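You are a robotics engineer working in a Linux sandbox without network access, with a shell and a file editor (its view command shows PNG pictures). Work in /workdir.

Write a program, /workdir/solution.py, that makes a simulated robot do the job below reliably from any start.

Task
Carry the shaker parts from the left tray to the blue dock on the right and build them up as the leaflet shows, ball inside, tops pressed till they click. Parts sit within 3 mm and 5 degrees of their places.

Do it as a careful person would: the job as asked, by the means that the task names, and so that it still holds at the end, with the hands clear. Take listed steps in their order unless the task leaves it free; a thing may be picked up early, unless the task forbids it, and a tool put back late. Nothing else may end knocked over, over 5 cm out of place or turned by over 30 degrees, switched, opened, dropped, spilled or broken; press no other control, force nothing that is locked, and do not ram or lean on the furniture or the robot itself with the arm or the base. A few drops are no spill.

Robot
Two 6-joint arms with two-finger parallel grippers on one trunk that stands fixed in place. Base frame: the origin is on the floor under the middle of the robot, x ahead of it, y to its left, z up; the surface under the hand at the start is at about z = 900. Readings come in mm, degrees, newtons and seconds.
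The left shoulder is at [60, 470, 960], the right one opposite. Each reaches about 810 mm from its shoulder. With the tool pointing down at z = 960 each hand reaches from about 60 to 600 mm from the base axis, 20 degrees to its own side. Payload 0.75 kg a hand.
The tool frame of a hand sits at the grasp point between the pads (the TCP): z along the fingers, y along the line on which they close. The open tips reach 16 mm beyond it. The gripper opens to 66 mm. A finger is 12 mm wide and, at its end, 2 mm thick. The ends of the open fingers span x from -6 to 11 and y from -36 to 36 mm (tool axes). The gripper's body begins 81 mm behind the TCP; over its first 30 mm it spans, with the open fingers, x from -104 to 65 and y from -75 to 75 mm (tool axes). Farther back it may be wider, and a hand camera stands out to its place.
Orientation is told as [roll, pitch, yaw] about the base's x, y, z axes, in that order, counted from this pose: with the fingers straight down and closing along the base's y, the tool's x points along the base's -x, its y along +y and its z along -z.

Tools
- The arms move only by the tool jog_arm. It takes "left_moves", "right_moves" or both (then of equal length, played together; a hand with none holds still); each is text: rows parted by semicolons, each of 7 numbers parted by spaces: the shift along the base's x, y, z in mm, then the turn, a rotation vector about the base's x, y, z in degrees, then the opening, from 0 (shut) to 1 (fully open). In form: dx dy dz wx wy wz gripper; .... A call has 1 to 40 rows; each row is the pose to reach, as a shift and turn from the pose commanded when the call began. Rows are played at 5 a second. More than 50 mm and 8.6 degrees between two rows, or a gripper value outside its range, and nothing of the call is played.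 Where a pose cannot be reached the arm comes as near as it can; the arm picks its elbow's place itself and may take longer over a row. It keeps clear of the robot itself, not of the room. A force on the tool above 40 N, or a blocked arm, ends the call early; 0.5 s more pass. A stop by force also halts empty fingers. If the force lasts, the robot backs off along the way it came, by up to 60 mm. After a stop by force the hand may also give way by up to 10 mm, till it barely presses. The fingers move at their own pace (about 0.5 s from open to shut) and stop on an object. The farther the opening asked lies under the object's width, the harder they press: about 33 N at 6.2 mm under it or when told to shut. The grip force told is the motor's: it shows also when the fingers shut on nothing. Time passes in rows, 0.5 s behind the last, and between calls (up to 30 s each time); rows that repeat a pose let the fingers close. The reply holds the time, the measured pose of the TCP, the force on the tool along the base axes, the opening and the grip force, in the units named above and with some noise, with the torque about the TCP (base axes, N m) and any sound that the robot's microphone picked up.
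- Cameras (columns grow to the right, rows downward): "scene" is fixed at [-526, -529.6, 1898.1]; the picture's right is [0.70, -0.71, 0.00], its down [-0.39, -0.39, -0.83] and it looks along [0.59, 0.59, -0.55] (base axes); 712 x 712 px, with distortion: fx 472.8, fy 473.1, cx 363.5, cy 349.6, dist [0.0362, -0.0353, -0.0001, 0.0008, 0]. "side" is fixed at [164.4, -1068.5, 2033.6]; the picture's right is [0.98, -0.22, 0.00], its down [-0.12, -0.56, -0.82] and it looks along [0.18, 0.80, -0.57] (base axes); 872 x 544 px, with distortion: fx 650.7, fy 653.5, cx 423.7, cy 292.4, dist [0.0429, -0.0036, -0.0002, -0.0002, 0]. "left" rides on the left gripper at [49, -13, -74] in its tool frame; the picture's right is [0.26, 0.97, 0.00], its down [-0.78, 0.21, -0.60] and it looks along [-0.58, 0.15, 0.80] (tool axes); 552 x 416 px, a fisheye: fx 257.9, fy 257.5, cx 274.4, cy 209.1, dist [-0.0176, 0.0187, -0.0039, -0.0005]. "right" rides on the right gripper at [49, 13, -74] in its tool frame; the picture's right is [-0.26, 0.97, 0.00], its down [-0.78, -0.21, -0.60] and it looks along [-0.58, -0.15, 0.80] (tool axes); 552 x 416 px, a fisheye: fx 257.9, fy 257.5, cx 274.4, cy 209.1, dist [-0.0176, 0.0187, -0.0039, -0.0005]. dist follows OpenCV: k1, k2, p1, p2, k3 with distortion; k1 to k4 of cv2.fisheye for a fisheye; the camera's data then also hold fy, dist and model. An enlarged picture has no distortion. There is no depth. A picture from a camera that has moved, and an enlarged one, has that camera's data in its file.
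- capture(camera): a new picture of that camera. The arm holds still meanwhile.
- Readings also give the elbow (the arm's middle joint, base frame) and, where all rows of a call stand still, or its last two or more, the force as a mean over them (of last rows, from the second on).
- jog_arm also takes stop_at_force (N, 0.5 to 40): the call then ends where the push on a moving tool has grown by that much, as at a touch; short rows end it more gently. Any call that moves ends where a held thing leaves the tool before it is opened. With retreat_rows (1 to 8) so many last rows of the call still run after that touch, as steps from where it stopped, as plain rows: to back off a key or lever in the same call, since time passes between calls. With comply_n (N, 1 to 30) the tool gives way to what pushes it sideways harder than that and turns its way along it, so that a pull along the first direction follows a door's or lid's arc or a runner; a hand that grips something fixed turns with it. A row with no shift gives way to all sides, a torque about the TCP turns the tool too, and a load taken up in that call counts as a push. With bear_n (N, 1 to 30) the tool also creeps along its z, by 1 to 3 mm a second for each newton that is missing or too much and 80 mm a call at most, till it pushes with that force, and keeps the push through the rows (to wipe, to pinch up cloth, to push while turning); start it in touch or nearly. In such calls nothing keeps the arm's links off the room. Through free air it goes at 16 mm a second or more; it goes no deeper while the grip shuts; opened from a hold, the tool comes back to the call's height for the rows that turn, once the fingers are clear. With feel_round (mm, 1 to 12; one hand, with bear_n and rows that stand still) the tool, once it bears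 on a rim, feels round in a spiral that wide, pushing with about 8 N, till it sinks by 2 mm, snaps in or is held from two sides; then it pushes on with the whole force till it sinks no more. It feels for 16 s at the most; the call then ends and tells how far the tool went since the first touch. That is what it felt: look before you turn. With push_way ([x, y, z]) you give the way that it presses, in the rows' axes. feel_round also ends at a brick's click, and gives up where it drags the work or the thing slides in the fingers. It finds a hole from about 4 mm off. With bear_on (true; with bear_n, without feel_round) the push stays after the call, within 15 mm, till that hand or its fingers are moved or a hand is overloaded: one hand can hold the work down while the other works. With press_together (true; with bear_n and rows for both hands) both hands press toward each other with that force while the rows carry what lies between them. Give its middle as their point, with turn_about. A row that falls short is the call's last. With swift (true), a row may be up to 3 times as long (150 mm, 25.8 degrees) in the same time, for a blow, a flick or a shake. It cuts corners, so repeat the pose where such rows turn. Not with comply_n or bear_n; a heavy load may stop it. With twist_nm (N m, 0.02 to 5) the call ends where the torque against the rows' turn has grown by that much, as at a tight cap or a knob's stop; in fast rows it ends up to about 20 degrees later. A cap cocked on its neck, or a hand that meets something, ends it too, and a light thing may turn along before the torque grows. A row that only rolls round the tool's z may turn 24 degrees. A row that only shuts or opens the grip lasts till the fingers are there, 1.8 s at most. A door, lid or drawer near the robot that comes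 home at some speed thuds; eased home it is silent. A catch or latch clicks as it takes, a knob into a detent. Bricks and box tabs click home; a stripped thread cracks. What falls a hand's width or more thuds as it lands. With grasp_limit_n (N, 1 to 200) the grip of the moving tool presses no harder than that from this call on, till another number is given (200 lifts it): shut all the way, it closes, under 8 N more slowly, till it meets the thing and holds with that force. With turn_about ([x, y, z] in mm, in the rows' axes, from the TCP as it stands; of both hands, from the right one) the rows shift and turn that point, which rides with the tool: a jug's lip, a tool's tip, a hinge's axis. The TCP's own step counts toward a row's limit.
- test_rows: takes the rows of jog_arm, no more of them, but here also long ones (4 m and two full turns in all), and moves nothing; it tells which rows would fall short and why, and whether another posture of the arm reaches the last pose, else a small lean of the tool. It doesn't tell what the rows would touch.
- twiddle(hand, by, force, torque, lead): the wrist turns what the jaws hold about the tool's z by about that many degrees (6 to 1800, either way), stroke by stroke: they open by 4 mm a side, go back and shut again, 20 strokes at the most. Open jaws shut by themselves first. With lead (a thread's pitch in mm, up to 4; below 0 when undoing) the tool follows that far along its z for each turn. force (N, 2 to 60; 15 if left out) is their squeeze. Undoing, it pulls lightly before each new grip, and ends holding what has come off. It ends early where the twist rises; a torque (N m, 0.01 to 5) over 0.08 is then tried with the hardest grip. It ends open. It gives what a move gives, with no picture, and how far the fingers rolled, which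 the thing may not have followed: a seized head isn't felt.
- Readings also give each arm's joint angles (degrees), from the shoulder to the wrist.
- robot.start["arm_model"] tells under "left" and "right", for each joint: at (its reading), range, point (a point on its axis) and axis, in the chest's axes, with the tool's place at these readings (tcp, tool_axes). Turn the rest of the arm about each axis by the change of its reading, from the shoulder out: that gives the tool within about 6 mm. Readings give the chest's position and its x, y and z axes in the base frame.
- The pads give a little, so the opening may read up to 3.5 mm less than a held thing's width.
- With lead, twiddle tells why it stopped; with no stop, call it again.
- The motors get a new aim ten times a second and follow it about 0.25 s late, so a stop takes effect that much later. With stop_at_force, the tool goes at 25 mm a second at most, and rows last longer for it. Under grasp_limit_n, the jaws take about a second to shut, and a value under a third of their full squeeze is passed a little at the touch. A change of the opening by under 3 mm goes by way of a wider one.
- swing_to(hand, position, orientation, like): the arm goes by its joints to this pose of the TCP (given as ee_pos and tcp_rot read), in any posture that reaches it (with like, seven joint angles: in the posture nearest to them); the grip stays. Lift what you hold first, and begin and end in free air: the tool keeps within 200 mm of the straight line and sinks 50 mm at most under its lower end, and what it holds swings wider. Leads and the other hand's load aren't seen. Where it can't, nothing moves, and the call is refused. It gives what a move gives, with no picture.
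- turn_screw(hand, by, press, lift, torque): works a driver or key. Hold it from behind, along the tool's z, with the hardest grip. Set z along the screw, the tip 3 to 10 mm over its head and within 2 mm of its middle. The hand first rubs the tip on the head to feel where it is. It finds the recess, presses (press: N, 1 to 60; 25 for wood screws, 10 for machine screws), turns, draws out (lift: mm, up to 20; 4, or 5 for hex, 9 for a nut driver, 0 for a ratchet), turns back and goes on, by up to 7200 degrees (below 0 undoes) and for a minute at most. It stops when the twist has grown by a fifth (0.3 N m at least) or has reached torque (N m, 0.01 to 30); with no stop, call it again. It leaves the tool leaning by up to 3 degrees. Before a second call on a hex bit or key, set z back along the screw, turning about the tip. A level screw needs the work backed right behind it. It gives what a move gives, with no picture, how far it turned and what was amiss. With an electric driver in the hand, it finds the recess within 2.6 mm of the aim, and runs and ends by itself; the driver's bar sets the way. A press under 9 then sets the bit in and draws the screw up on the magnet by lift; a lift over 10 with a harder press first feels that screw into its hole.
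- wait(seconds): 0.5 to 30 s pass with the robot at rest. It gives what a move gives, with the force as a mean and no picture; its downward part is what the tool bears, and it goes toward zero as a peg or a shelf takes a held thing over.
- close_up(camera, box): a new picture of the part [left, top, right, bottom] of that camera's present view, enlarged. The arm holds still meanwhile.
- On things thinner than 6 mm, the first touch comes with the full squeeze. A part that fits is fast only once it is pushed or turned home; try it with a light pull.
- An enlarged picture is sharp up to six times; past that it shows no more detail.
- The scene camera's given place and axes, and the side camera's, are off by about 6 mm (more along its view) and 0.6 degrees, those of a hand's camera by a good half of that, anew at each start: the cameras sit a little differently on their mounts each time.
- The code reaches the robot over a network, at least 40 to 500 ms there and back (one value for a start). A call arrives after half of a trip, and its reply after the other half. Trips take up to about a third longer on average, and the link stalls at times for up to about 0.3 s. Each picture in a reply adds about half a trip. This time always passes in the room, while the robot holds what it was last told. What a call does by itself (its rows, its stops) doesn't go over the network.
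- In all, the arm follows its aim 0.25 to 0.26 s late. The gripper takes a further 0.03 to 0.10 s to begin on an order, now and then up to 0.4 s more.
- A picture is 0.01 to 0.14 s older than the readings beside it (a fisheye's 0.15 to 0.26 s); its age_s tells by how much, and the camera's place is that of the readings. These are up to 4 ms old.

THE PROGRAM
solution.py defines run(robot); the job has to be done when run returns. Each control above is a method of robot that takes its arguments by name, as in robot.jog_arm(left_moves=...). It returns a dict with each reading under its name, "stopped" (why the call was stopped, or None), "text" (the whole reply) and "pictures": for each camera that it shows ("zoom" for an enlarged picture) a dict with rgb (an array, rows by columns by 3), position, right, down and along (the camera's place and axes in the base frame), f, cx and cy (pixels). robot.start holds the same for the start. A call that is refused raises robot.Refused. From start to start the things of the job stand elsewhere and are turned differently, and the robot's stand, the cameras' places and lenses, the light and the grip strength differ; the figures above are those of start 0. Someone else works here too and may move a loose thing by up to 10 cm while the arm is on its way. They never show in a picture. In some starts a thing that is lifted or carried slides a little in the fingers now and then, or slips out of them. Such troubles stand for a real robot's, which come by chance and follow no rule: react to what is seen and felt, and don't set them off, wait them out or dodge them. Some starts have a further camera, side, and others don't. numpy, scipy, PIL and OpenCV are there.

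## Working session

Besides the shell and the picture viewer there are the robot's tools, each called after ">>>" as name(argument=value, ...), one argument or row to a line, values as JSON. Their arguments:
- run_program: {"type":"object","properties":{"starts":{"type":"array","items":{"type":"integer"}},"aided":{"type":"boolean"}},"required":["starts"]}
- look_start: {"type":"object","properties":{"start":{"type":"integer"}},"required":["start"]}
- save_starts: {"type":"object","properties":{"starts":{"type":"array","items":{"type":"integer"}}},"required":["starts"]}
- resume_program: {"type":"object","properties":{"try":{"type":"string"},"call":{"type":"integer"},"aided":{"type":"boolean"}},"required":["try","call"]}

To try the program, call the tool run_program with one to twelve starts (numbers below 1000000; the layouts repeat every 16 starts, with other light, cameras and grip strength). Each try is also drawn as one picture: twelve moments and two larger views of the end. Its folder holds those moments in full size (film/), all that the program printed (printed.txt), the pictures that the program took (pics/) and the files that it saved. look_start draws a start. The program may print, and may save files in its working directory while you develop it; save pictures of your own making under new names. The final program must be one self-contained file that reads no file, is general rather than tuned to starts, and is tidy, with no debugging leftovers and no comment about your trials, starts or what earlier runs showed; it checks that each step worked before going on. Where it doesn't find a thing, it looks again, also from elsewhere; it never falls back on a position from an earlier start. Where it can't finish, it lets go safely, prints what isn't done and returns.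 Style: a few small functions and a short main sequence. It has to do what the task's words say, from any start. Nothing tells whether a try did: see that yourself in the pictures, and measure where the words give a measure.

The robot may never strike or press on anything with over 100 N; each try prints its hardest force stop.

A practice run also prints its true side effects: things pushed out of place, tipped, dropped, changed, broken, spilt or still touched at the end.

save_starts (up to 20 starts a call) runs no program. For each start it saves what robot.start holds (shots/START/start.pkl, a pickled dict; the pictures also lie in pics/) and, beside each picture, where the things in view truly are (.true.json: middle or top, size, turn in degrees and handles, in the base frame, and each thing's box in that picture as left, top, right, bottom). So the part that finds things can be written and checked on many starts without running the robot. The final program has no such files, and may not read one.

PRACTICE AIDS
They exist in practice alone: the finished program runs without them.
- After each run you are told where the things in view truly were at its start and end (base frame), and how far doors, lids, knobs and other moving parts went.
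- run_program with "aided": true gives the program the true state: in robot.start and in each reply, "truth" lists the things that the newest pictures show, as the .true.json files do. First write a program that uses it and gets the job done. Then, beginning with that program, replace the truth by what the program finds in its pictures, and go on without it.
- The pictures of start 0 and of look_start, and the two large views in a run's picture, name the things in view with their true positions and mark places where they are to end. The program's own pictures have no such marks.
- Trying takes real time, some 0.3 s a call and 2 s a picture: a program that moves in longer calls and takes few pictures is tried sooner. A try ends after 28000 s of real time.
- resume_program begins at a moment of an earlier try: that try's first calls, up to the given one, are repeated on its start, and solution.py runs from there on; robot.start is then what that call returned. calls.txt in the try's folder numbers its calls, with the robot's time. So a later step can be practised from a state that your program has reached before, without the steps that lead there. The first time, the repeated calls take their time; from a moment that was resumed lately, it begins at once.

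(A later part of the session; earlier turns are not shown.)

```bash
cd /workdir && sed -n 1,520p solution.py
```

```text
"""Build the cocktail shaker in its dock.

Both arms first calibrate themselves on the tray and the dock with their hand cameras. Each part is
then found by its outline, set down between the arms by the left hand, and built in by the right.
Lengths are in mm, angles in degrees, poses are 4 x 4 matrices in the base frame.
"""
from contextlib import suppress
from dataclasses import dataclass
from functools import cached_property

import cv2
import numpy as np
from numpy.linalg import inv, norm
from scipy.optimize import least_squares
from scipy.spatial.transform import Rotation

COUNTER = 900.0
FULL_OPEN = 66.0
UP = np.array([0.0, 0.0, 1.0])


class Trouble(Exception):
    """A step did not work."""


class Unseen(Trouble):
    """A thing does not show where it should."""


class Lost(Trouble):
    """Trying again would not help."""


# ---------------------------------------------------------------- poses

def frame(shift=(0, 0, 0), turn=(0, 0, 0)):
    """The pose (or poses) with this shift and this rotation vector."""
    shift, turn = np.broadcast_arrays(np.asarray(shift, float), np.radians(turn))
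    pose = np.tile(np.eye(4), shift.shape[:-1] + (1, 1))
    pose[..., :3, :3] = Rotation.from_rotvec(turn.copy()).as_matrix()
    pose[..., :3, 3] = shift
    return pose


def gap(pose, origin):
    """Shift and rotation vector, along the base axes, that lead from origin to pose."""
    turn = Rotation.from_matrix(pose[..., :3, :3] @ np.swapaxes(origin[..., :3, :3], -1, -2))
    return np.concatenate([place(pose) - place(origin), turn.as_rotvec(degrees=True)], -1)


def moved(pose, step):
    """The pose after a shift and a turn about its own origin, both along the base axes."""
    step = np.asarray(step, float)
    return frame(place(pose) + step[..., :3], step[..., 3:]) @ frame(-place(pose)) @ pose


def between(start, end, count):
    return moved(start, np.outer(np.linspace(0, 1, count), gap(end, start)))


def place(pose):
    return pose[..., :3, 3]


def raised(pose, height):
    return frame(np.multiply.outer(height, UP)) @ pose


def spun(angle):
    return frame(turn=np.multiply.outer(angle, UP))


def apply(pose, points):
    return points @ np.swapaxes(pose[..., :3, :3], -1, -2) + pose[..., None, :3, 3]


def unit(vectors):
    return vectors / (norm(vectors, axis=-1, keepdims=True) + 1e-12)


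def bearing(vector):
    return np.degrees(np.arctan2(vector[..., 1], vector[..., 0]))


def lean(pose):
    """Angle between the pose's z axis and the vertical."""
    return np.degrees(np.arccos(np.clip(pose[..., 2, 2], -1, 1)))


def attitude(heading, tilt):
    """A tool that points down, leaning toward the heading by tilt, its jaws closing level."""
    return spun(heading) @ frame(turn=np.multiply.outer(180 - np.asarray(tilt), [0, 1, 0]))


def grid(*axes):
    return np.stack(np.meshgrid(*axes, indexing="ij"), -1).reshape(-1, len(axes)).astype(float)


# ---------------------------------------------------------------- shapes

SPINS = spun(range(0, 360, 10))


def circle(radius, height, count):
    """Points and tangents of a level circle."""
    angle = np.arange(count) * 2 * np.pi / count
    out = np.c_[np.cos(angle), np.sin(angle), 0 * angle]
    return radius * out + height * UP, np.cross(UP, out)


def segment(start, end, count):
    """Points and tangents of a straight edge, short of its corners."""
    points = start + np.outer(np.linspace(0.08, 0.92, count), end - start)
    return points, np.tile(unit(end - start), (count, 1))


def joined(curves):
    return [np.concatenate(column) for column in zip(*curves)]


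class Lathe:
    """A round body: its profile as (radius, height) from the foot up, and its sharp rings."""

    def __init__(self, name, profile, rings=(), least_match=0.6):
        self.name, self.least_match = name, least_match
        self.radii, self.heights = np.array(profile, float).T
        self.radius, self.height = self.radii.max(), self.heights[-1]
        self.rings = [circle(r, z, 48) for r, z in rings]
        self.middle, self.size = frame(UP * self.height / 2), np.hypot(self.radius, self.height / 2)
        self.points = joined(circle(r, z, 12) for r, z in profile)[0]
        self.lying = min(range(60, 130), key=lambda angle: self.centre(self.stance(angle))[2])
        self.tipping = np.degrees(np.arctan2(self.radii[0], self.height / 2))

    def centre(self, pose):
        return place(pose @ self.middle)

    def stance(self, angle):
        """The pose in which the body leans by that angle on the ground, its middle over the origin."""
        pose = frame(turn=(0, angle, 0)) @ inv(self.middle)
        return raised(pose, -apply(pose, self.points)[:, 2].min())

    def rests(self):
        """The ways in which it can come to rest after a fall."""
        lying = spun(range(0, 360, 8)) @ self.stance(self.lying)
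        return np.array([self.stance(0), self.stance(180), *lying])

    def leavings(self):
        """The ways in which a hand can leave it: standing, about to right itself, or lying."""
        angles = [self.lying, -self.lying, *np.linspace(-0.5, 0.5, 5) * self.tipping]
        return np.concatenate([SPINS @ self.stance(angle) for angle in angles])

    def radius_at(self, z):
        return np.interp(z, self.heights, self.radii)

    def distance(self, points):
        z = points[..., 2]
        beside = norm(points[..., :2], axis=-1) - self.radius_at(z)
        return np.maximum(beside, abs(z - self.height / 2) - self.height / 2)

    def hides(self, points, eye, margin=-0.3):
        """Which of the points the body hides from the eye."""
        ways = unit(eye - points)
        nearest = ((place(self.middle) - points) * ways).sum(1, keepdims=True)
        steps = np.maximum(nearest + np.linspace(-self.size, self.size, 40), 5)
        return (self.distance(points[:, None] + steps[..., None] * ways[:, None]) < margin).any(1)

    def flanks(self, eye):
        """The lines along which the eye's rays graze the body."""
        z = np.linspace(0.02, 0.98, 25) * self.height
        r, slope = self.radius_at(z), (self.radius_at(z + 0.1) - self.radius_at(z - 0.1)) / 0.2
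        cosine = (r + slope * (eye[2] - z)) / (norm(eye[:2]) + 1e-6)
        z, r, slope, cosine = (column[abs(cosine) < 1] for column in (z, r, slope, cosine))
        for side in (-1, 1):
            angle = np.arctan2(eye[1], eye[0]) + side * np.arccos(cosine)
            out = np.c_[np.cos(angle), np.sin(angle), 0 * angle]
            yield r[:, None] * out + z[:, None] * UP, unit(slope[:, None] * out + UP)

    def outline(self, eye):
        """Points and tangents of the edges that show from the eye, all in the body's frame."""
        points, tangents = joined([*self.rings, *self.flanks(eye)])
        stretch = np.cumsum(norm(np.cross(tangents, unit(eye - points)), axis=1))
        spaced = np.diff(stretch // 0.6, prepend=-1) > 0    # a foreshortened edge gets fewer points
        shown = spaced & ~self.hides(points, eye)
        return points[shown], tangents[shown]


class Ball(Lathe):
    def __init__(self, radius):
        angle = np.linspace(0, np.pi, 13)
        super().__init__("ball", radius * np.c_[np.sin(angle), 1 - np.cos(angle)])

    def rests(self):
        return SPINS[:1]

    def leavings(self):
        return SPINS

    def outline(self, eye):
        centre = UP * self.radius
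        depth = self.radius ** 2 / norm(eye - centre)
        points, tangents = circle(np.sqrt(self.radius ** 2 - depth ** 2), depth, 72)
        facing = aimed(centre, eye)
        return apply(facing, points), tangents @ facing[:3, :3].T


class Slab:
    """A dark rectangular plate with rounded edges, and the seats that stand on it."""

    def __init__(self, name, size, rounding, seats=()):
        self.name, self.rounding = name, rounding
        self.half, self.height = np.array(size[:2]) / 2, size[2]
        self.radius = norm(self.half)
        self.seats = {seat: frame((0, y, self.height)) for seat, y in seats}
        self.rings = [(apply(pose, points), tangents)
                      for seat, pose in self.seats.items() for points, tangents in seat.rings]

    def beyond(self, points):
        """How far outside the plate's border the points lie."""
        return (abs(points[..., :2]) - self.half).max(-1)

    def far_sides(self, eye):
        for out in np.array([[1, 0, 0], [0, 1, 0], [-1, 0, 0], [0, -1, 0]]):
            reach, along = abs(out[:2]) @ self.half, np.cross(UP, out) * [*self.half, 0]
            if eye @ out < reach:
                core = (reach - self.rounding) * out + (self.height - self.rounding) * UP
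                edge = core + self.rounding * unit(np.cross(along, eye - core))
                yield segment(edge - along, edge + along, 40)

    def outline(self, eye):
        return joined([*self.far_sides(eye), *self.rings])


class Fingertips:
    """The edges of the open fingers, as the hand's own camera sees them."""

    EDGES = np.array([[(-1.1, 0.25, 16), (-15.25, 4.05, -24)], [(-1.1, 0.25, 16), (8.4, 0.25, 16)],
                      [(8.4, 2.35, 16), (14.6, 14.75, -14)]]) + [0, FULL_OPEN / 2, 0]

    def outline(self, _):
        return joined(segment(*edge * [1, side, 1], 16) for edge in self.EDGES for side in (-1, 1))


def aimed(eye, target):
    """A pose at the eye whose z axis points at the target."""
    way = unit(target - eye)
    return frame(eye) @ attitude(bearing(way), np.degrees(np.arccos(-way[2])))


TIN = Lathe("tin", [(22.5, 0), (28.6, 105.6)],
            [(21.5, 0.3), (22.2, 1), (28.1, 105.6)], least_match=0.53)
MOUTH = Lathe("tin's mouth", [(22.5, 0), (28.6, 105.6)], [(27.7, 105.6), (28.5, 105.6)], least_match=0.5)
BALL = Ball(16)
STRAINER = Lathe("strainer", [(31.5, 0), (31.5, 14), (14.3, 37.3), (14, 49.5), (13.2, 51.5)],
                 [(31.5, 0), (31.5, 14), (14.4, 37.3), (13.2, 51.5)], least_match=0.5)
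CAP = Lathe("cap", [(17, 0), (17, 20.7), (15.4, 23.1)], [(14.3, 0), (16.9, 0), (15.4, 23.1)])
JIGGER = Lathe("jigger", [(20, 0), (20, 4), (9.5, 38), (9.5, 42.5), (16, 62.7), (16, 71.3)],
               [(19.9, 0), (16, 71.3), (13.5, 71.3)])
CUP = Lathe("cup", [(24, 0), (33, 88)], [(24, 0), (33, 88)], least_match=0.44)
SHAKER_SEAT = Lathe("shaker seat", [(32, 0), (32, 24)], [(27, 24), (32, 24)])
JIGGER_SEAT = Lathe("jigger seat", [(26, 0), (26, 9)], [(22.25, 9), (26, 9)])
DOCK = Slab("dock", (100, 170, 16), 2.0, [(SHAKER_SEAT, 32), (JIGGER_SEAT, -45)])
TRAY = Slab("tray", (190, 270, 12), 1.0)
TRAY_FLOOR = 4.0
FINGERTIPS = Fingertips()
# The leaflet's steps: each part, what it goes onto, and how far above the foot of that.
STEPS = {TIN: (SHAKER_SEAT, 0), BALL: (TIN, 4), STRAINER: (TIN, 97.5), CAP: (STRAINER, 37.5),
         JIGGER: (JIGGER_SEAT, 0)}


# ---------------------------------------------------------------- seeing

FAINT = 0.06    # slope of an edge that barely shows


def pixels(picture, rays):
    """Where rays, given in the camera's axes, fall in a picture."""
    off_axis = norm(rays[..., :2], axis=-1, keepdims=True) + 1e-9
    angle = np.arctan2(off_axis, rays[..., 2:])
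    if picture.get("model") == "fisheye":
        spread = angle * np.polyval([*picture["dist"][::-1], 1], angle ** 2)
    else:
        spread = np.tan(np.minimum(angle, 1.5))
    focal = [picture["f"], picture.get("fy", picture["f"])]
    return rays[..., :2] / off_axis * spread * focal + [picture["cx"], picture["cy"]]


def camera_pose(picture):
    axes = np.array([picture["right"], picture["down"], picture["along"]]).T
    return frame(picture["position"], Rotation.from_matrix(axes).as_rotvec(degrees=True))


def sample(image, at, border=cv2.BORDER_REPLICATE):
    return cv2.remap(image, np.float32(at), None, cv2.INTER_LINEAR, borderMode=border)


class View:
    """A hand camera's picture, redrawn as by a pinhole camera that looks straight at a target."""

    SIZE = 440

    def __init__(self, picture, camera, target, radius, fingers):
        self.camera, self.pose = camera, aimed(place(camera), target)
        self.scale = 2 * radius / self.SIZE
        self.focal = norm(target - place(camera)) / self.scale
        self.eye, self.to_view = place(camera), inv(self.pose)
        steps = (np.arange(self.SIZE) - self.SIZE / 2) / self.focal
        rays = np.dstack([*np.meshgrid(steps, steps), np.ones((self.SIZE, self.SIZE))])
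        source = pixels(picture, rays @ (inv(camera) @ self.pose)[:3, :3].T)
        self.rgb = sample(np.float32(picture["rgb"]), source)
        self.tone = np.sqrt(cv2.GaussianBlur(self.rgb, (0, 0), 0.8) + 4)
        clear = sample(np.ones(picture["rgb"].shape[:2], np.uint8), source, cv2.BORDER_CONSTANT)
        for corners in fingers:
            cv2.fillConvexPoly(clear, cv2.convexHull(np.int32(self.project(corners))), 0)
        self.clear = cv2.erode(clear, np.ones((7, 7)), borderValue=0)

    def project(self, points, pose=np.eye(4)):
        seen = apply(self.to_view @ pose, points)
        return seen[..., :2] * (self.focal / np.maximum(seen[..., 2:], 5)) + self.SIZE / 2

    def cells(self, at):
        """Rows and columns of the pixels nearest to these picture positions."""
        index = np.clip(at + 0.5, 0, self.SIZE - 1).astype(int)
        return index[..., 1], index[..., 0]

    def trace(self, pose, points, tangents):
        """Picture positions and normals of a curve."""
        at = self.project(points, pose)
        along = self.project(points + 0.1 * tangents, pose) - at
        return at, unit(along[..., ::-1] * [-1, 1])

    def outline(self, shape, pose, others=()):
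        """The shape's visible edge points, with their positions and normals in the picture."""
        points, tangents = shape.outline(place(inv(pose) @ self.pose))
        at, normals = self.trace(pose, points, tangents)
        points = apply(pose, points)
        shown = self.clear[self.cells(at)] > 0
        for other, where in others:
            shown &= ~other.hides(apply(inv(where), points), place(inv(where) @ self.pose), 1)
        return points[shown], at[shown], normals[shown]

    @cached_property
    def grain(self):
        """Per pixel a complex number: twice the angle of its edge's normal, and its clearness."""
        across, down = (cv2.Sobel(self.tone, -1, *order) / 8 for order in [(1, 0), (0, 1)])
        doubled = (across + 1j * down) ** 2
        return doubled.sum(2) / (abs(doubled).sum(2) + FAINT ** 2) * self.clear

    def alignment(self, at, normals):
        """From 1, where an edge with this normal passes, to -1, where one crosses it."""
        cosine = (self.grain[self.cells(at)] * (normals[..., 0] - 1j * normals[..., 1]) ** 2).real
        return cosine * cosine ** 2

    def likeness(self, shape, poses):
        """How well the outline runs along edges, in poses that all turn one side to the eye."""
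        points, tangents = shape.outline(place(inv(poses[0]) @ self.pose))
        likeness = np.ones(len(poses))
        for step in (11, 2):
            hopeful = likeness > 0.2
            curves = self.trace(poses[hopeful], points[::step], tangents[::step])
            likeness[hopeful] = self.alignment(*curves).mean(1)
        return likeness

    def search(self, shape, spots, stances):
        """The poses on these spots in which the shape seems to show, the likeliest first."""
        spots = spots[self.clear[self.cells(self.project(spots + UP * shape.radius))] > 0]
        poses = frame(spots) @ spun(bearing(spots - self.eye))
        bands = norm((spots - self.eye)[:, :2], axis=1) // 10
        likeness = np.zeros((len(spots), len(stances)))
        for band in np.unique(bands):
            for k, stance in enumerate(stances):
                likeness[bands == band, k] = self.likeness(shape, poses[bands == band] @ stance)
        while likeness.max(initial=0) > 0.35:
            best, k = np.unravel_index(likeness.argmax(), likeness.shape)
            yield poses[best] @ stances[k]
            close = norm(spots - spots[best], axis=1) < 1.5 * shape.radius
            likeness[np.ix_(close, abs(lean(stances) - lean(stances[k])) < 1)] = 0

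    def edges_near(self, at, normals, reach, darker=False):
        """Offset (pixels) and clearness (0 to 1) of the best edge along each normal."""
        step = max(0.5, reach / 25)
        offsets = np.arange(-int(reach / step) - 2, int(reach / step) + 3) * step
        line = at[:, None] + normals[:, None] * offsets[:, None]
        along = normals[:, None, ::-1] * [1, -1]
        profile = sum(sample(self.tone, line + k * along) for k in (-3, -1.5, 0, 1.5, 3)) / 5
        change = (profile[:, 2:] - profile[:, :-2]) / (2 * step)
        slope = np.maximum(change[..., 0], 0) if darker else norm(change, axis=2)
        before, here, after = slope[:, :-2], slope[:, 1:-1], slope[:, 2:]
        aligned = np.clip(2 * self.alignment(line[:, 2:-2], normals[:, None]), 0, 1)
        peaks = here * (here > before) * (here >= after) * aligned
        nearness = np.exp(-(offsets[2:-2] / reach) ** 2)
        best = np.arange(len(at)), (np.sqrt(peaks) * nearness).argmax(1)
        bend = np.minimum(before[best] - 2 * here[best] + after[best], -1e-9)
        fine = np.clip((before[best] - after[best]) / (2 * bend), -1, 1)
        clearness = aligned[best] * np.minimum(peaks[best] / (2 * FAINT), 1)
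        return offsets[2:-2][best[1]] + step * fine, clearness


@dataclass
class Sighting:
    view: View
    pose: np.ndarray
    match: float                    # share of the visible outline that lies on edges
    certainty: np.ndarray = None    # inverse covariance of the shift and turn


def clearest(sightings, least=0.0):
    good = [sighting for sighting in sightings if sighting.match >= least]
    return max(good, key=lambda sighting: sighting.match, default=None)


def edge_equations(view, shape, pose, reach, others, darker):
    """How a small step of the pose moves each outline point, and how far off its edge lies (mm)."""
    points, at, normals = view.outline(shape, pose, others)
    if not len(points):
        return np.zeros((0, 6)), np.zeros(0), np.zeros(0)
    offsets, weights = view.edges_near(at, normals, max(reach / view.scale, 2), darker)
    nudged = apply(moved(pose, 0.01 * np.eye(6)) @ inv(pose), points)
    slopes = ((view.project(nudged) - at) * normals).sum(2).T / 0.01
    return slopes * view.scale, offsets * view.scale, weights


def fit(view, shape, guess, doubt, reaches, others=(), darker=False, start=np.zeros(6)):
    """Pull the shape's outline onto the edges; doubt tells how far off the guess may be."""
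    pose, prior = moved(guess, start), np.diag(np.array(doubt, float) ** -2)
    grain = max(0.15, 0.6 * view.scale)
    for reach in reaches:
        slopes, offsets, clearness = edge_equations(view, shape, pose, reach, others, darker)
        step, pull = np.zeros(6), prior @ gap(guess, pose)
        for width in np.geomspace(max(reach, grain), max(reach / 4, grain), 5):
            weights = clearness / (1 + ((offsets - slopes @ step) / width) ** 2) ** 2
            weighted = slopes.T * weights / (3 * width) ** 2
            certainty = weighted @ slopes + prior
            step = np.linalg.solve(certainty, weighted @ offsets + pull)
        pose = moved(pose, step)
    hits = clearness * (abs(offsets - slopes @ step) < 2 * grain)
    return Sighting(view, pose, hits.sum() / max(len(hits), 40), certainty)


def best_fit(view, shape, guess, doubt, others):
    """Fit from many starts, since shiny things show false edges beside the true ones."""
    starts = np.random.default_rng(0).uniform(-1, 1, (20, 6)) * np.linspace(0, 2, 20)[:, None] ** 0.5
    return clearest(fit(view, shape, guess, doubt, (doubt[0] + 1, 2.5, 1.5, 1, 0.6), others, start=start)
                    for start in starts * doubt)


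def orient_cap(sighting):
    """The cap has one outline either way round; its open end shows as a bright rim round a hollow."""
    view, pose = sighting.view, sighting.pose
    facing = unit(place(inv(pose @ CAP.middle) @ view.pose))[2]
    rings = np.array([circle(radius, CAP.height * (facing > 0), 48)[0] for radius in (15.7, 11.5)])
    rim, hollow = view.tone[view.cells(view.project(rings, pose))].sum(-1)
    if abs(facing) < 0.25:
        sighting.match = 0
    elif (np.median(rim / hollow) > 1.05) == (facing > 0):
        sighting.pose = pose @ CAP.stance(180)


def tint(view, slab):
    """Per pixel, from 0 to 1: whether it is darker than the counter and, for the dock, bluer."""
    red, _, blue = np.moveaxis(view.rgb / np.percentile(view.rgb, 85, axis=(0, 1)), -1, 0)
    bluer = 8 * (blue - red) / (blue + 0.1) if slab is DOCK else 1
    return np.clip(np.minimum(3.2 - 4 * red, bluer), 0, 1)


def spot_slab(view, slab):
    """A rough sighting of the plate: where the counter has a patch of its size and tint."""
    cell, span = 5.0, int(slab.radius / 5) + 5
    xs, ys = np.arange(0, 900, cell), view.eye[1] + np.arange(-600, 600, cell)
    at = view.project(grid(xs, ys, [COUNTER + slab.height])).reshape(len(xs), len(ys), 2)
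    plan = np.float32((tint(view, slab) - 0.5) * view.clear)[view.cells(at)]
    steps = np.arange(-span, span + 1) * cell
    found = []
    for yaw in range(-90, 90, 5):
        local = apply(spun(-yaw), grid(steps, steps, [0]))
        beyond = slab.beyond(local).reshape(len(steps), -1)
        inside, border = beyond < -3, (beyond > 3) & (beyond < 22)
        score = cv2.filter2D(plan, -1, inside / inside.sum() - border / border.sum(),
                             borderType=cv2.BORDER_CONSTANT)
        i, j = np.unravel_index(score.argmax(), score.shape)
        found.append(Sighting(view, frame((xs[i], ys[j], COUNTER), yaw * UP), score[i, j]))
    return clearest(found)


def fit_slab(view, slab, guess, reach, tilt):
    """Fit the plate's border first, then all of it, whichever way round matches better."""
    border = Slab(slab.name, (*2 * slab.half, slab.height), slab.rounding)
    doubt = [2 * reach, 2 * reach, 4 * tilt, tilt, tilt, reach / 3]
    rough = fit(view, border, guess, doubt, np.geomspace(reach, 2, 6), darker=True).pose
    ways = [rough, rough @ spun(180)] if slab.rings else [rough]
    return clearest(fit(view, slab, way, doubt, (3, 2, 1.5, 1, 1)) for way in ways)


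def sight_slab(view, slab, expected, tilt):
    """Look for the plate both where it is expected and anywhere in the view."""
    spot = spot_slab(view, slab)
    guesses = [(expected, 6), (spot.pose if spot.match > 0.45 else None, 20)]
    return clearest((fit_slab(view, slab, guess, reach, tilt)
                     for guess, reach in guesses if guess is not None), 0.58)


# ---------------------------------------------------------------- arms

JOINTS = [0, 1, 3, 4, 5, 6]
DROOP = np.array([0, 0.9, 0.5, 0, 0.05, 0])                # mean lag of the joints behind their aim
STICKING = np.array([0.1, 0.7, 0.33, 0.12, 0.15, 0.1])     # what friction adds to it, either way
FIRM = 33.0    # the hardest push, in newtons
# Joint angles short of the limits, of a stretched elbow or wrist and of a shoulder leaning back.
WORKING = np.array([[-120, -42, 27, -100, 20, -165], [120, 65, 170, 100, 122, 165]])
# Sections of a finger: its extent in the tool's x, in y beyond half the opening, and its z.
FINGER = [((-1.5, 8.5), (0, 2.5), [16]), ((-19, 19), (5, 23), [-34]),
          ((-29, 28), (7, 27), [-48]), ((-29, 28), (7, 27), [-66])]
HAND = np.concatenate([grid((-22, 28), np.linspace(-75, 75, 7), [-80]),    # rail
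                       grid((45, 66), (-23, 0, 23), (-72, -95)),           # camera
                       grid((-104, -70), (-25, 25), (-88, -135)),          # bracket
                       grid((-35, 35), (-35, 35), (-140, -185, -230))])    # wrist


def finger_pieces(opening):
    """Corners of the convex pieces that make up the fingers."""
    sections = [grid(*section) + [0, opening / 2, 0] for section in FINGER]
```

```bash
cd /workdir && sed -n 520,1000p solution.py
```

```text
    sections = [grid(*section) + [0, opening / 2, 0] for section in FINGER]
    return np.array([np.concatenate(pair) * [1, side, 1]
                     for pair in zip(sections, sections[1:]) for side in (-1, 1)])


def hand_points(opening):
    pieces = finger_pieces(opening)
    blades = np.linspace(pieces[:2, :4], pieces[:2, 4:], 5)
    return np.concatenate([blades.reshape(-1, 3), *pieces[4:], HAND])


class Chain:
    """The arm's nominal kinematics."""

    def __init__(self, model, chest):
        self.zero, self.axes = np.array(model["at"])[JOINTS], unit(np.array(model["axis"])[JOINTS])
        self.points = np.array(model["point"])[JOINTS] + chest
        turn = Rotation.from_matrix(np.array(model["tool_axes"]).T).as_rotvec(degrees=True)
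        self.tool = frame(np.add(model["tcp"], chest), turn)
        self.twists = np.zeros((6, 4, 4))
        self.twists[:, :3, :3] = np.cross(np.eye(3), self.axes[:, None])
        self.twists[:, :3, 3] = np.cross(self.points, self.axes)

    def links(self, joints):
        angles = np.radians(joints - self.zero)[..., None, None]
        turns = (np.eye(4) + np.sin(angles) * self.twists
                 + (1 - np.cos(angles)) * (self.twists @ self.twists))
        for k in range(1, 6):
            turns[..., k, :, :] = turns[..., k - 1, :, :] @ turns[..., k, :, :]
        return turns

    def forward(self, joints):
        return self.links(joints)[..., 5, :, :] @ self.tool

    def jacobian(self, joints):
        links = self.links(joints)
        axes = (links[..., :3, :3] @ self.axes[..., None])[..., 0]
        points = apply(links, self.points[:, None])[..., 0, :]
        levers = place(links[..., 5:, :, :] @ self.tool) - points
        return np.swapaxes(np.concatenate([np.radians(np.cross(axes, levers)), axes], -1), -1, -2)

    def inverse(self, pose, joints, low=-180, high=180):
        """The joint angles, sought from the given ones, that come nearest to the pose (or poses)."""
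        for _ in range(14):
            slopes, miss = self.jacobian(joints), gap(pose, self.forward(joints))[..., None]
            free = np.where((slopes * miss).sum(-2) > 0, joints < high, joints > low)
            slopes = slopes * free[..., None, :]
            across = np.swapaxes(slopes, -1, -2)
            step = np.linalg.solve(across @ slopes + 1e-3 * np.eye(6), across @ miss)[..., 0]
            step /= np.maximum(abs(step).max(-1, keepdims=True) / 25, 1)
            joints = np.clip(joints + step, low, high)
            if abs(step).max() < 1e-3:
                break
        return joints

    def facing(self, pose):
        """A posture with the elbow up that is turned toward the pose."""
        way = bearing(place(pose) - self.points[0])
        swing = (way - bearing(self.points[4] - self.points[0])) * self.axes[0, 2]
        roll = (bearing(pose[..., :3, 1]) - way + 90) % 360 - 180
        roll = roll * -np.sign(self.axes[5] @ self.tool[:3, 2])
        return np.stack(np.broadcast_arrays(self.zero[0] + swing, 5, 85, 0, 70, roll), -1)


class Arm:
    """One arm with its camera. Its poses are true ones: the readings, set right by calibration."""

    def __init__(self, robot, side):
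        self.robot, self.side, self.sign = robot, side, 1 if side == "left" else -1
        self.chain = Chain(robot.start["arm_model"][side], np.array(robot.start["chest position"]))
        self.shoulder, self.clicks = self.chain.points[1], 0
        self.read(robot.wait(seconds=0.5))
        self.lens = robot.capture(camera=side)["pictures"][side]
        self.told_mount = inv(self.chain.forward(self.joints)) @ camera_pose(self.lens)
        self.set_errors(np.zeros(18))
        self.aim, self.droop = self.joints - DROOP / 2, DROOP
        self.opening = FULL_OPEN
        self.load = self.hold = None    # the part in the hand, and its pose in the tool's frame

    def set_errors(self, errors):
        """Six joint offsets, then a shift and turn each for the camera's mount and the shoulder."""
        self.errors, self.offsets = errors, errors[:6]
        self.mount = moved(self.told_mount, errors[6:12])
        self.base = moved(frame(self.shoulder), errors[12:]) @ frame(-self.shoulder)

    def read(self, reply):
        turn = Rotation.from_euler("xyz", reply[f"{self.side}_tcp_rot"], degrees=True)
        told = frame(reply[f"{self.side}_ee_pos"], turn.as_rotvec(degrees=True)) @ attitude(0, 0)
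        self.joints = self.chain.inverse(told, np.array(reply[f"{self.side}_joint angles"])[JOINTS])
        self.width, self.push = reply[f"{self.side}_width"], reply[f"{self.side}_ft_force"][2]
        return self.listen(reply)

    def listen(self, reply):
        self.clicks += any(sound in str(reply.get("heard")) for sound in ("snap", "click"))
        return reply

    def pose_at(self, joints):
        return self.base @ self.chain.forward(joints + self.offsets)

    @property
    def pose(self):
        return self.pose_at(self.joints)

    def joints_for(self, pose, near=None):
        pose, limits = inv(self.base) @ pose, WORKING + [[-2], [2]] + self.offsets
        start = self.chain.facing(pose) if near is None else near + self.offsets
        return self.chain.inverse(pose, start, *limits) - self.offsets

    def ease(self, pose):
        """Degrees that the joints have to spare at the pose; below zero it is out of reach."""
        joints = self.joints_for(pose)
        spare = np.minimum(joints - WORKING[0], WORKING[1] - joints).min(-1)
        return np.where(norm(gap(pose, self.pose_at(joints)), axis=-1) < 0.5, spare, -90)

    def play(self, aims, openings=None):
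        """Command these joint angles, a row each."""
        steps = gap(self.chain.forward(np.array(aims)), self.chain.forward(self.aim))
        openings = np.broadcast_to(self.opening if openings is None else openings, len(steps))
        rows = np.c_[steps, np.clip(openings / FULL_OPEN, 0, 1)]
        text = "; ".join(" ".join(f"{value:.3f}" for value in row) for row in rows)
        stopped = self.read(self.robot.jog_arm(**{f"{self.side}_moves": text}))["stopped"]
        self.aim, self.opening = aims[-1], openings[-1]
        if stopped or abs(self.aim - self.joints).max() > 20:
            self.aim = self.joints - DROOP
            raise Trouble(f"the {self.side} arm was stopped: {stopped or 'it fell short'}")

    def path(self, goal, pace):
        """Joint angles along the straight way, pace mm apart, or by the joints where that fails."""
        way = gap(goal, self.pose)
        count = int(max(norm(way[:3]) / pace, norm(way[3:]) / 6)) + 2
        poses = between(self.pose, goal, count)
        path = np.array([self.joints, *self.joints_for(poses[1:])])
        if abs(gap(poses, self.pose_at(path))).max() > 15 or abs(np.diff(path, axis=0)).max() > 30:
            return np.linspace(path[0], path[-1], int(abs(path[-1] - path[0]).sum() / 6) + count)
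        return path

    def follow(self, path):
        """Go through these joint angles, aiming ahead of the joints' droop and friction."""
        steps = np.diff(path, axis=0)
        lag = np.clip(self.joints - self.aim, self.droop - STICKING, self.droop + STICKING)
        aims = [self.aim]
        for joints, step in zip(path, [steps[0], *steps]):
            lag = np.where(abs(step) > 0.03, self.droop - np.sign(step) * STICKING, lag)
            stride = gap(self.pose_at(joints - lag), self.pose_at(aims[-1]))
            rows = int(max(norm(stride[:3]) / 42, norm(stride[3:]) / 7.5)) + 1
            aims.extend(np.linspace(aims[-1], joints - lag, rows + 1)[1:])
        aims.append(aims[-1])
        for first in range(1, len(aims), 40):
            self.play(aims[first:first + 40])
        lag = self.joints - self.aim
        if norm(gap(*self.pose_at(path[[0, -1]]))) < 40:
            self.droop = np.clip(self.droop, lag - STICKING, lag + STICKING)
        else:
            self.droop = (self.droop + DROOP) / 2

    def move(self, goal, pace=25.0):
        self.follow(self.path(goal, pace))

    def settle(self, goal, within=1.0):
        """Go to the pose and correct until the readings agree, or nearly so if the joints stick."""
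        for leniency in np.linspace(1, 3, 14):
            if norm(gap(goal, self.pose) * [1, 1, 0.5, 0.7, 0.7, 0.3]) < leniency * within:
                return
            self.move(goal, 12)

    def nudge(self, goal, down):
        """A small step down or up, steered back over the goal by the joints that stick least."""
        slopes, steering = self.chain.jacobian(self.joints + self.offsets), [0, 4]
        step = np.linalg.solve(slopes, [0, 0, -down, 0, 0, 0])
        aside = np.clip(gap(goal, self.pose)[:2], -2, 2)
        step[steering] += np.linalg.solve(slopes[:2, steering], aside / 2)
        self.play([self.aim + step])

    def land(self, goal, beyond=6):
        """Sink until the load rests on something, or the hand is so far beyond the goal."""
        heights = [gap(self.pose, goal)[2]]
        while heights[-1] > -beyond:
            self.nudge(goal, 1.5)
            heights.append(gap(self.pose, goal)[2])
            stalled = sum(height < heights[-1] + 1.2 for height in heights[:-1])
            signs_of_touch = sum([heights[-1] < 3, self.push > 9])
            if stalled >= (10, 3, 1)[signs_of_touch] or self.push > FIRM:
                return

    def press(self, goal):
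        """Press ever harder until something clicks."""
        before = self.clicks
        for _ in range(30):
            if self.clicks > before or self.push > FIRM:
                return
            self.nudge(goal, 2)

    def relax(self, goal):
        """Take the push off without lifting."""
        level = self.pose[2, 3]
        for _ in range(30):
            if self.push < 4.5 or self.pose[2, 3] > level + 1.5:
                return
            self.nudge(goal, -1.5)

    def grip(self, opening, rows=1):
        """Move the fingers to this opening over so many rows."""
        openings = np.linspace(self.opening, opening, rows + 1)[1:]
        self.play([self.aim] * (rows + 1), [*openings, opening])

    def rest(self):
        for _ in range(6):
            before = self.pose
            self.read(self.robot.wait(seconds=0.5))
            if norm(gap(self.pose, before)) < 1:
                return

    def snap(self, target, radius, with_fingers=False):
        """An enlarged picture of what lies within radius of the target."""
        camera = self.pose @ self.mount
        ring = circle(radius, norm(target - place(camera)), 24)[0]
        at = pixels(self.lens, apply(inv(camera) @ aimed(place(camera), target), ring))
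        size = self.lens["rgb"].shape[1::-1]
        box = np.clip([at.min(0) - 1, at.max(0) + 2], 0, size).astype(int)
        if np.ptp(box, axis=0).min() < 16 or np.ptp(at, axis=0).max() > 0.7 * size[1]:
            picture = self.listen(self.robot.capture(camera=self.side))["pictures"][self.side]
        else:
            reply = self.robot.close_up(camera=self.side, box=box.ravel().tolist())
            picture = self.listen(reply)["pictures"]["zoom"]
        self.joints = self.chain.inverse(camera_pose(picture) @ inv(self.told_mount), self.joints)
        masked = [] if with_fingers else apply(self.pose, finger_pieces(self.width))
        return View(picture, self.pose @ self.mount, target, radius, masked)

    def viewpoint(self, target, swing, slant, distance, ahead=14):
        """The tool pose whose camera sees the target from that side, slant and distance."""
        turn = attitude(bearing(target - self.shoulder) + swing, np.subtract(slant, ahead))
        sight = unit(np.array([-np.tan(np.radians(ahead)), -self.mount[1, 3] / 150, 1]))
        return frame(target) @ turn @ frame(-place(self.mount) - np.multiply.outer(distance, sight))


# ---------------------------------------------------------------- calibration

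ARM_DOUBT = np.repeat([1.5, 0.8, 0.8, 3, 2.5, 2, 3, 0.4, 6, 0.4], [1] * 6 + [3] * 4)
VIEW_DOUBT = np.repeat([0.2, 0.05], 3)


class Calibration:
    """Finds both arms' errors, and where the plates lie, from sightings of plates and fingertips."""

    def __init__(self, arms):
        self.shots = {arm: [] for arm in arms}
        self.plates = {}

    def count(self, arm, mark):
        return sum(shot[0] is mark for shot in self.shots[arm])

    def note(self, arm, view, mark, sighting):
        weight = np.linalg.cholesky(inv(inv(sighting.certainty) + np.diag(VIEW_DOUBT ** 2))).T
        self.shots[arm].append((mark, arm.joints, view.camera, sighting.pose, weight))
        start = [arm.errors for arm in self.shots]
        start += [(*pose[:2, 3], bearing(pose[:3, 0])) for pose in self.plates.values()]
        self.assume(least_squares(self.misfit, np.concatenate(start), loss="soft_l1", f_scale=2).x)

    def assume(self, values):
        errors, spots = np.split(values, [len(self.shots) * len(ARM_DOUBT)])
        for arm, own in zip(self.shots, errors.reshape(-1, len(ARM_DOUBT))):
            arm.set_errors(own)
        for plate, (x, y, yaw) in zip(self.plates, spots.reshape(-1, 3)):
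            self.plates[plate] = frame((x, y, COUNTER), yaw * UP)

    def misfit(self, values):
        self.assume(values)
        misses = [arm.errors / ARM_DOUBT for arm in self.shots]
        for arm in filter(self.shots.get, self.shots):
            marks, joints, cameras, seen, weights = map(np.array, zip(*self.shots[arm]))
            tools = arm.pose_at(joints)
            poses = np.array([self.plates.get(mark, tool) for mark, tool in zip(marks, tools)])
            miss = gap(cameras @ inv(tools @ arm.mount) @ poses, seen)
            misses.append((weights @ miss[..., None]).ravel())
        return np.concatenate(misses)

    def add_plate(self, arm, view, plate):
        tilt = 2 if len(self.shots[arm]) > 3 else 6
        if sighting := sight_slab(view, plate, self.plates.get(plate), tilt):
            self.plates.setdefault(plate, sighting.pose)
            self.note(arm, view, plate, sighting)

    def add_fingertips(self, arm, view):
        rough = fit(view, FINGERTIPS, arm.pose, [4, 4, 4, 1, 1, 1], (8, 6, 4, 2)).pose
        sighting = fit(view, FINGERTIPS, rough, [9, 9, 9, 3, 3, 3], (2.5, 1.5, 1, 0.6))
        if sighting.match > 0.9:
            self.note(arm, view, FINGERTIPS, sighting)


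# ---------------------------------------------------------------- the counter and what is on it

# How far off a guessed pose may be.
STANDING = [4, 4, 1, 0.3, 0.3, 0.3]
SEATED = [2, 2, 1, 1, 1, 1]
HELD = [4, 4, 5, 5, 5, 5]
ASKEW = [6, 6, 5, 10, 10, 10]
NEARBY = frame(grid(range(-4, 5, 2), range(-4, 5, 2), [0]))
# Things that can look like a piece of another come last.
SHAPES = [SHAKER_SEAT, JIGGER_SEAT, TIN, STRAINER, JIGGER, CUP, CAP, BALL]
SIDES = [(0, 30), (45, 25), (-45, 35)]    # swing and slant of the looks at one place


class Scene:
    """Where things were last seen."""

    def __init__(self, left, right):
        self.arms = self.left, self.right = left, right
        self.plates, self.poses, self.cups, self.built = {}, {}, [], []
        self.fallen = None    # the part that need not be upright any more
        self.tried = []       # tool poses used in the present step; a new attempt prefers others

    def put_plate(self, plate, pose):
        if plate is DOCK:
            for part in self.built:
                self.poses[part] = pose @ inv(self.plates[DOCK]) @ self.poses[part]
        self.poses.update({seat: pose @ spot for seat, spot in plate.seats.items()})
        self.plates[plate] = pose

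    def put(self, shape, pose):
        """Enter a thing in place of whatever was taken to stand there; a cup displaces no part."""
        def apart(other, where):
            least = max(28, 0.85 * (other.radii[0] + shape.radii[0]))
            return norm((other.centre(where) - shape.centre(pose))[:2]) > least

        self.cups = [where for where in self.cups if apart(CUP, where)]
        if shape is not CUP:
            self.poses = {other: where for other, where in self.poses.items()
                          if apart(other, where) or other not in self.loose()} | {shape: pose}
        elif all(apart(*thing) for thing in self.poses.items()):
            self.cups.append(pose)

    def upset(self, part):
        self.fallen = None if part is BALL else part

    def loose(self):
        return [shape for shape in SHAPES if shape not in [*DOCK.seats, *self.built]]

    def things(self):
        return [*self.poses.items(), *((CUP, pose) for pose in self.cups)]

    def goal(self, part):
        base, height = STEPS[part]
        return self.poses[base] @ frame(UP * height)

    def lane(self, ahead, y):
        """A point on the counter, so far ahead of the line through tray and dock."""
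        dock, tray = place(self.plates[DOCK]), place(self.plates[TRAY])
        return np.array([np.interp(y, (dock[1], tray[1]), (dock[0], tray[0])) + ahead, y, COUNTER])

    def beyond(self, plate, points):
        return plate.beyond(apply(inv(self.plates[plate]), points))

    def on_ground(self, points):
        level = (COUNTER + TRAY_FLOOR * (self.beyond(TRAY, points) < 0)
                 + DOCK.height * (self.beyond(DOCK, points) < 0))
        return np.c_[points[:, :2], level]

    def spot(self, part):
        """The point of the ground under the part's middle."""
        return self.on_ground(part.centre(self.poses[part])[None])[0]

    def room(self, points, but_at=None):
        """Least distance of each set of points from all that stands on the counter."""
        z = points[..., 2] - COUNTER
        distances = [shape.distance(apply(inv(pose), points)) for shape, pose in self.things()
                     if but_at is None or norm((shape.centre(pose) - but_at)[:2]) > 15]
        if self.plates:
            distances += [np.maximum(abs(self.beyond(TRAY, points) + 2) - 2, z - TRAY.height),
                          np.maximum(self.beyond(DOCK, points), z - DOCK.height)]
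        return np.min([z + 10, *distances], axis=(0, -1))

    def explains(self, view, shape, guess, fallen):
        """Whether a known thing accounts for what looks like the shape in this pose."""
        axis, rank = apply(guess, np.outer(np.linspace(0, shape.height, 9), UP)), SHAPES.index
        return any(norm(shape.centre(pose - guess)) < 8 if other is shape
                   else other.hides(apply(inv(pose), axis), place(inv(pose) @ view.pose)).mean() > 0.4
                   and (other not in self.loose() or view.likeness(other, NEARBY @ pose).max() > 0.25)
                   for other, pose in self.things() if fallen or rank(other) <= rank(shape))


def travel(scene, arm, goal):
    """Go to the pose, rising over what is in the way. A load goes gently, no higher than need be."""
    pace = 12 if arm.load else 25
    path, points = arm.path(goal, pace), hand_points(arm.width)
    route, lifts = arm.pose_at(path), np.zeros(len(path))
    if arm.load:
        points = np.concatenate([points, apply(arm.hold, arm.load.points)])
        heights = route[:, 2, 3] - route[[0, -1], 2, 3].min()
        route, lifts[[0, -1]] = raised(route, -heights), heights[[0, -1]]
    for lift in range(0, 300, 10):
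        lifts = np.maximum(lifts, (lift + 10) * (scene.room(apply(raised(route, lift), points)) < 30))
    steps = np.arange(len(path))
    route = raised(route, (lifts - pace * np.maximum(abs(steps - steps[:, None]) - 1, 0)).max(1))
    if route[0, 2, 3] > arm.pose[2, 3] + 5:
        arm.move(route[0], pace)
    arm.follow(arm.joints_for(route, path))
    if route[-1, 2, 3] > goal[2, 3] + 5:
        arm.move(goal, pace)


def park(scene, arm):
    home = frame((250, 430 * arm.sign, COUNTER + 300)) @ attitude(-10 * arm.sign, 5)
    if norm(gap(home, arm.pose)) > 40:
        if arm.pose[2, 3] < COUNTER + 170:
            arm.move(raised(arm.pose, COUNTER + 200 - arm.pose[2, 3]))
        travel(scene, arm, home)


def make_way(scene, arm):
    park(scene, scene.left if arm is scene.right else scene.right)


def approach(scene, arm, target, swing, slant, distance):
    """Go to where the camera sees the target about so."""
    changes = grid([0, -15, 15, -30, 30], range(-20, 41, 5), range(-80, 201, 40))
    poses = arm.viewpoint(target, *(changes + [swing, slant, distance]).T)
    cost = (norm(changes / [20, 10, 60], axis=1) + 10 * np.maximum(-arm.ease(poses), 0)
            + 100 * np.maximum(COUNTER + 170 - poses[:, 2, 3], 0)
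            + 100 * np.maximum(35 - scene.room(apply(poses, hand_points(FULL_OPEN))), 0))
    make_way(scene, arm)
    travel(scene, arm, poses[cost.argmin()])
    if arm.opening < FULL_OPEN:
        arm.grip(FULL_OPEN)
    arm.rest()


def look(scene, arm, target, radius, swing=0, slant=30, distance=360):
    approach(scene, arm, target, swing, slant, distance)
    return arm.snap(target, radius)


def sightings(scene, arm, shape, *guesses):
    """Fit the shape in an enlarged picture, from each of the guesses, given as (pose, doubt)."""
    centre = shape.centre(guesses[0][0])
    view = arm.snap(centre, shape.size + 12)
    others = [(other, pose) for other, pose in scene.things()
              if other is not shape and other.distance(apply(inv(pose), centre))[0] > 0]
    if arm.load not in (None, shape):
        others.append((arm.load, arm.pose @ arm.hold))
    return [best_fit(view, shape, pose, doubt, others) for pose, doubt in guesses]


def sight(scene, arm, shape, *guesses):
    """The best sighting; the first guess stands unless another matches clearly better."""
    first, *others = sightings(scene, arm, shape, *guesses)
    return clearest(others, first.match + 0.06) or first


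def measure(scene, arm, shape, *guesses):
    """The pose of a thing that has to be near the guess."""
    arm.rest()
    sighting = sight(scene, arm, shape, *guesses)
    if sighting.match < 0.85 * shape.least_match:
        raise Unseen(f"the {shape.name} does not show where it was expected")
    return sighting.pose


def notice(scene, arm, view, shape, spots, fallen=False):
    """Take a closer look at whatever resembles the shape in the view."""
    for guess in view.search(shape, spots, shape.rests() if fallen else SPINS[:1]):
        guesses = [(guess, STANDING)] + fallen * [(guess, ASKEW), (guess @ shape.stance(180), ASKEW)]
        glance = clearest(fit(view, shape, *each, (4, 2.5, 1.5)) for each in guesses)
        if glance.match > shape.least_match - 0.1 and not scene.explains(view, shape, guess, fallen):
            sighting = sight(scene, arm, shape, *guesses)
            if shape is CAP and scene.fallen is CAP:
                orient_cap(sighting)
            if sighting.match > shape.least_match + 0.08 * fallen:
                scene.put(shape, sighting.pose)
        if shape in scene.poses and norm(shape.centre(scene.poses[shape] - guess)) < shape.size:
            return


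def scan(scene, target, side=SIDES[0]):
    """Look at the counter round the target and take note of what is there."""
    arm = scene.left if target[1] > 0 else scene.right
    view = look(scene, arm, target + 20 * UP, 170, *side)
    steps = np.arange(-170, 171, 2.5)
    spots = scene.on_ground(target + grid(steps, steps, [0]))
    for shape in scene.loose():
        notice(scene, arm, view, shape, spots)
    if scene.fallen and scene.fallen not in scene.poses:
```

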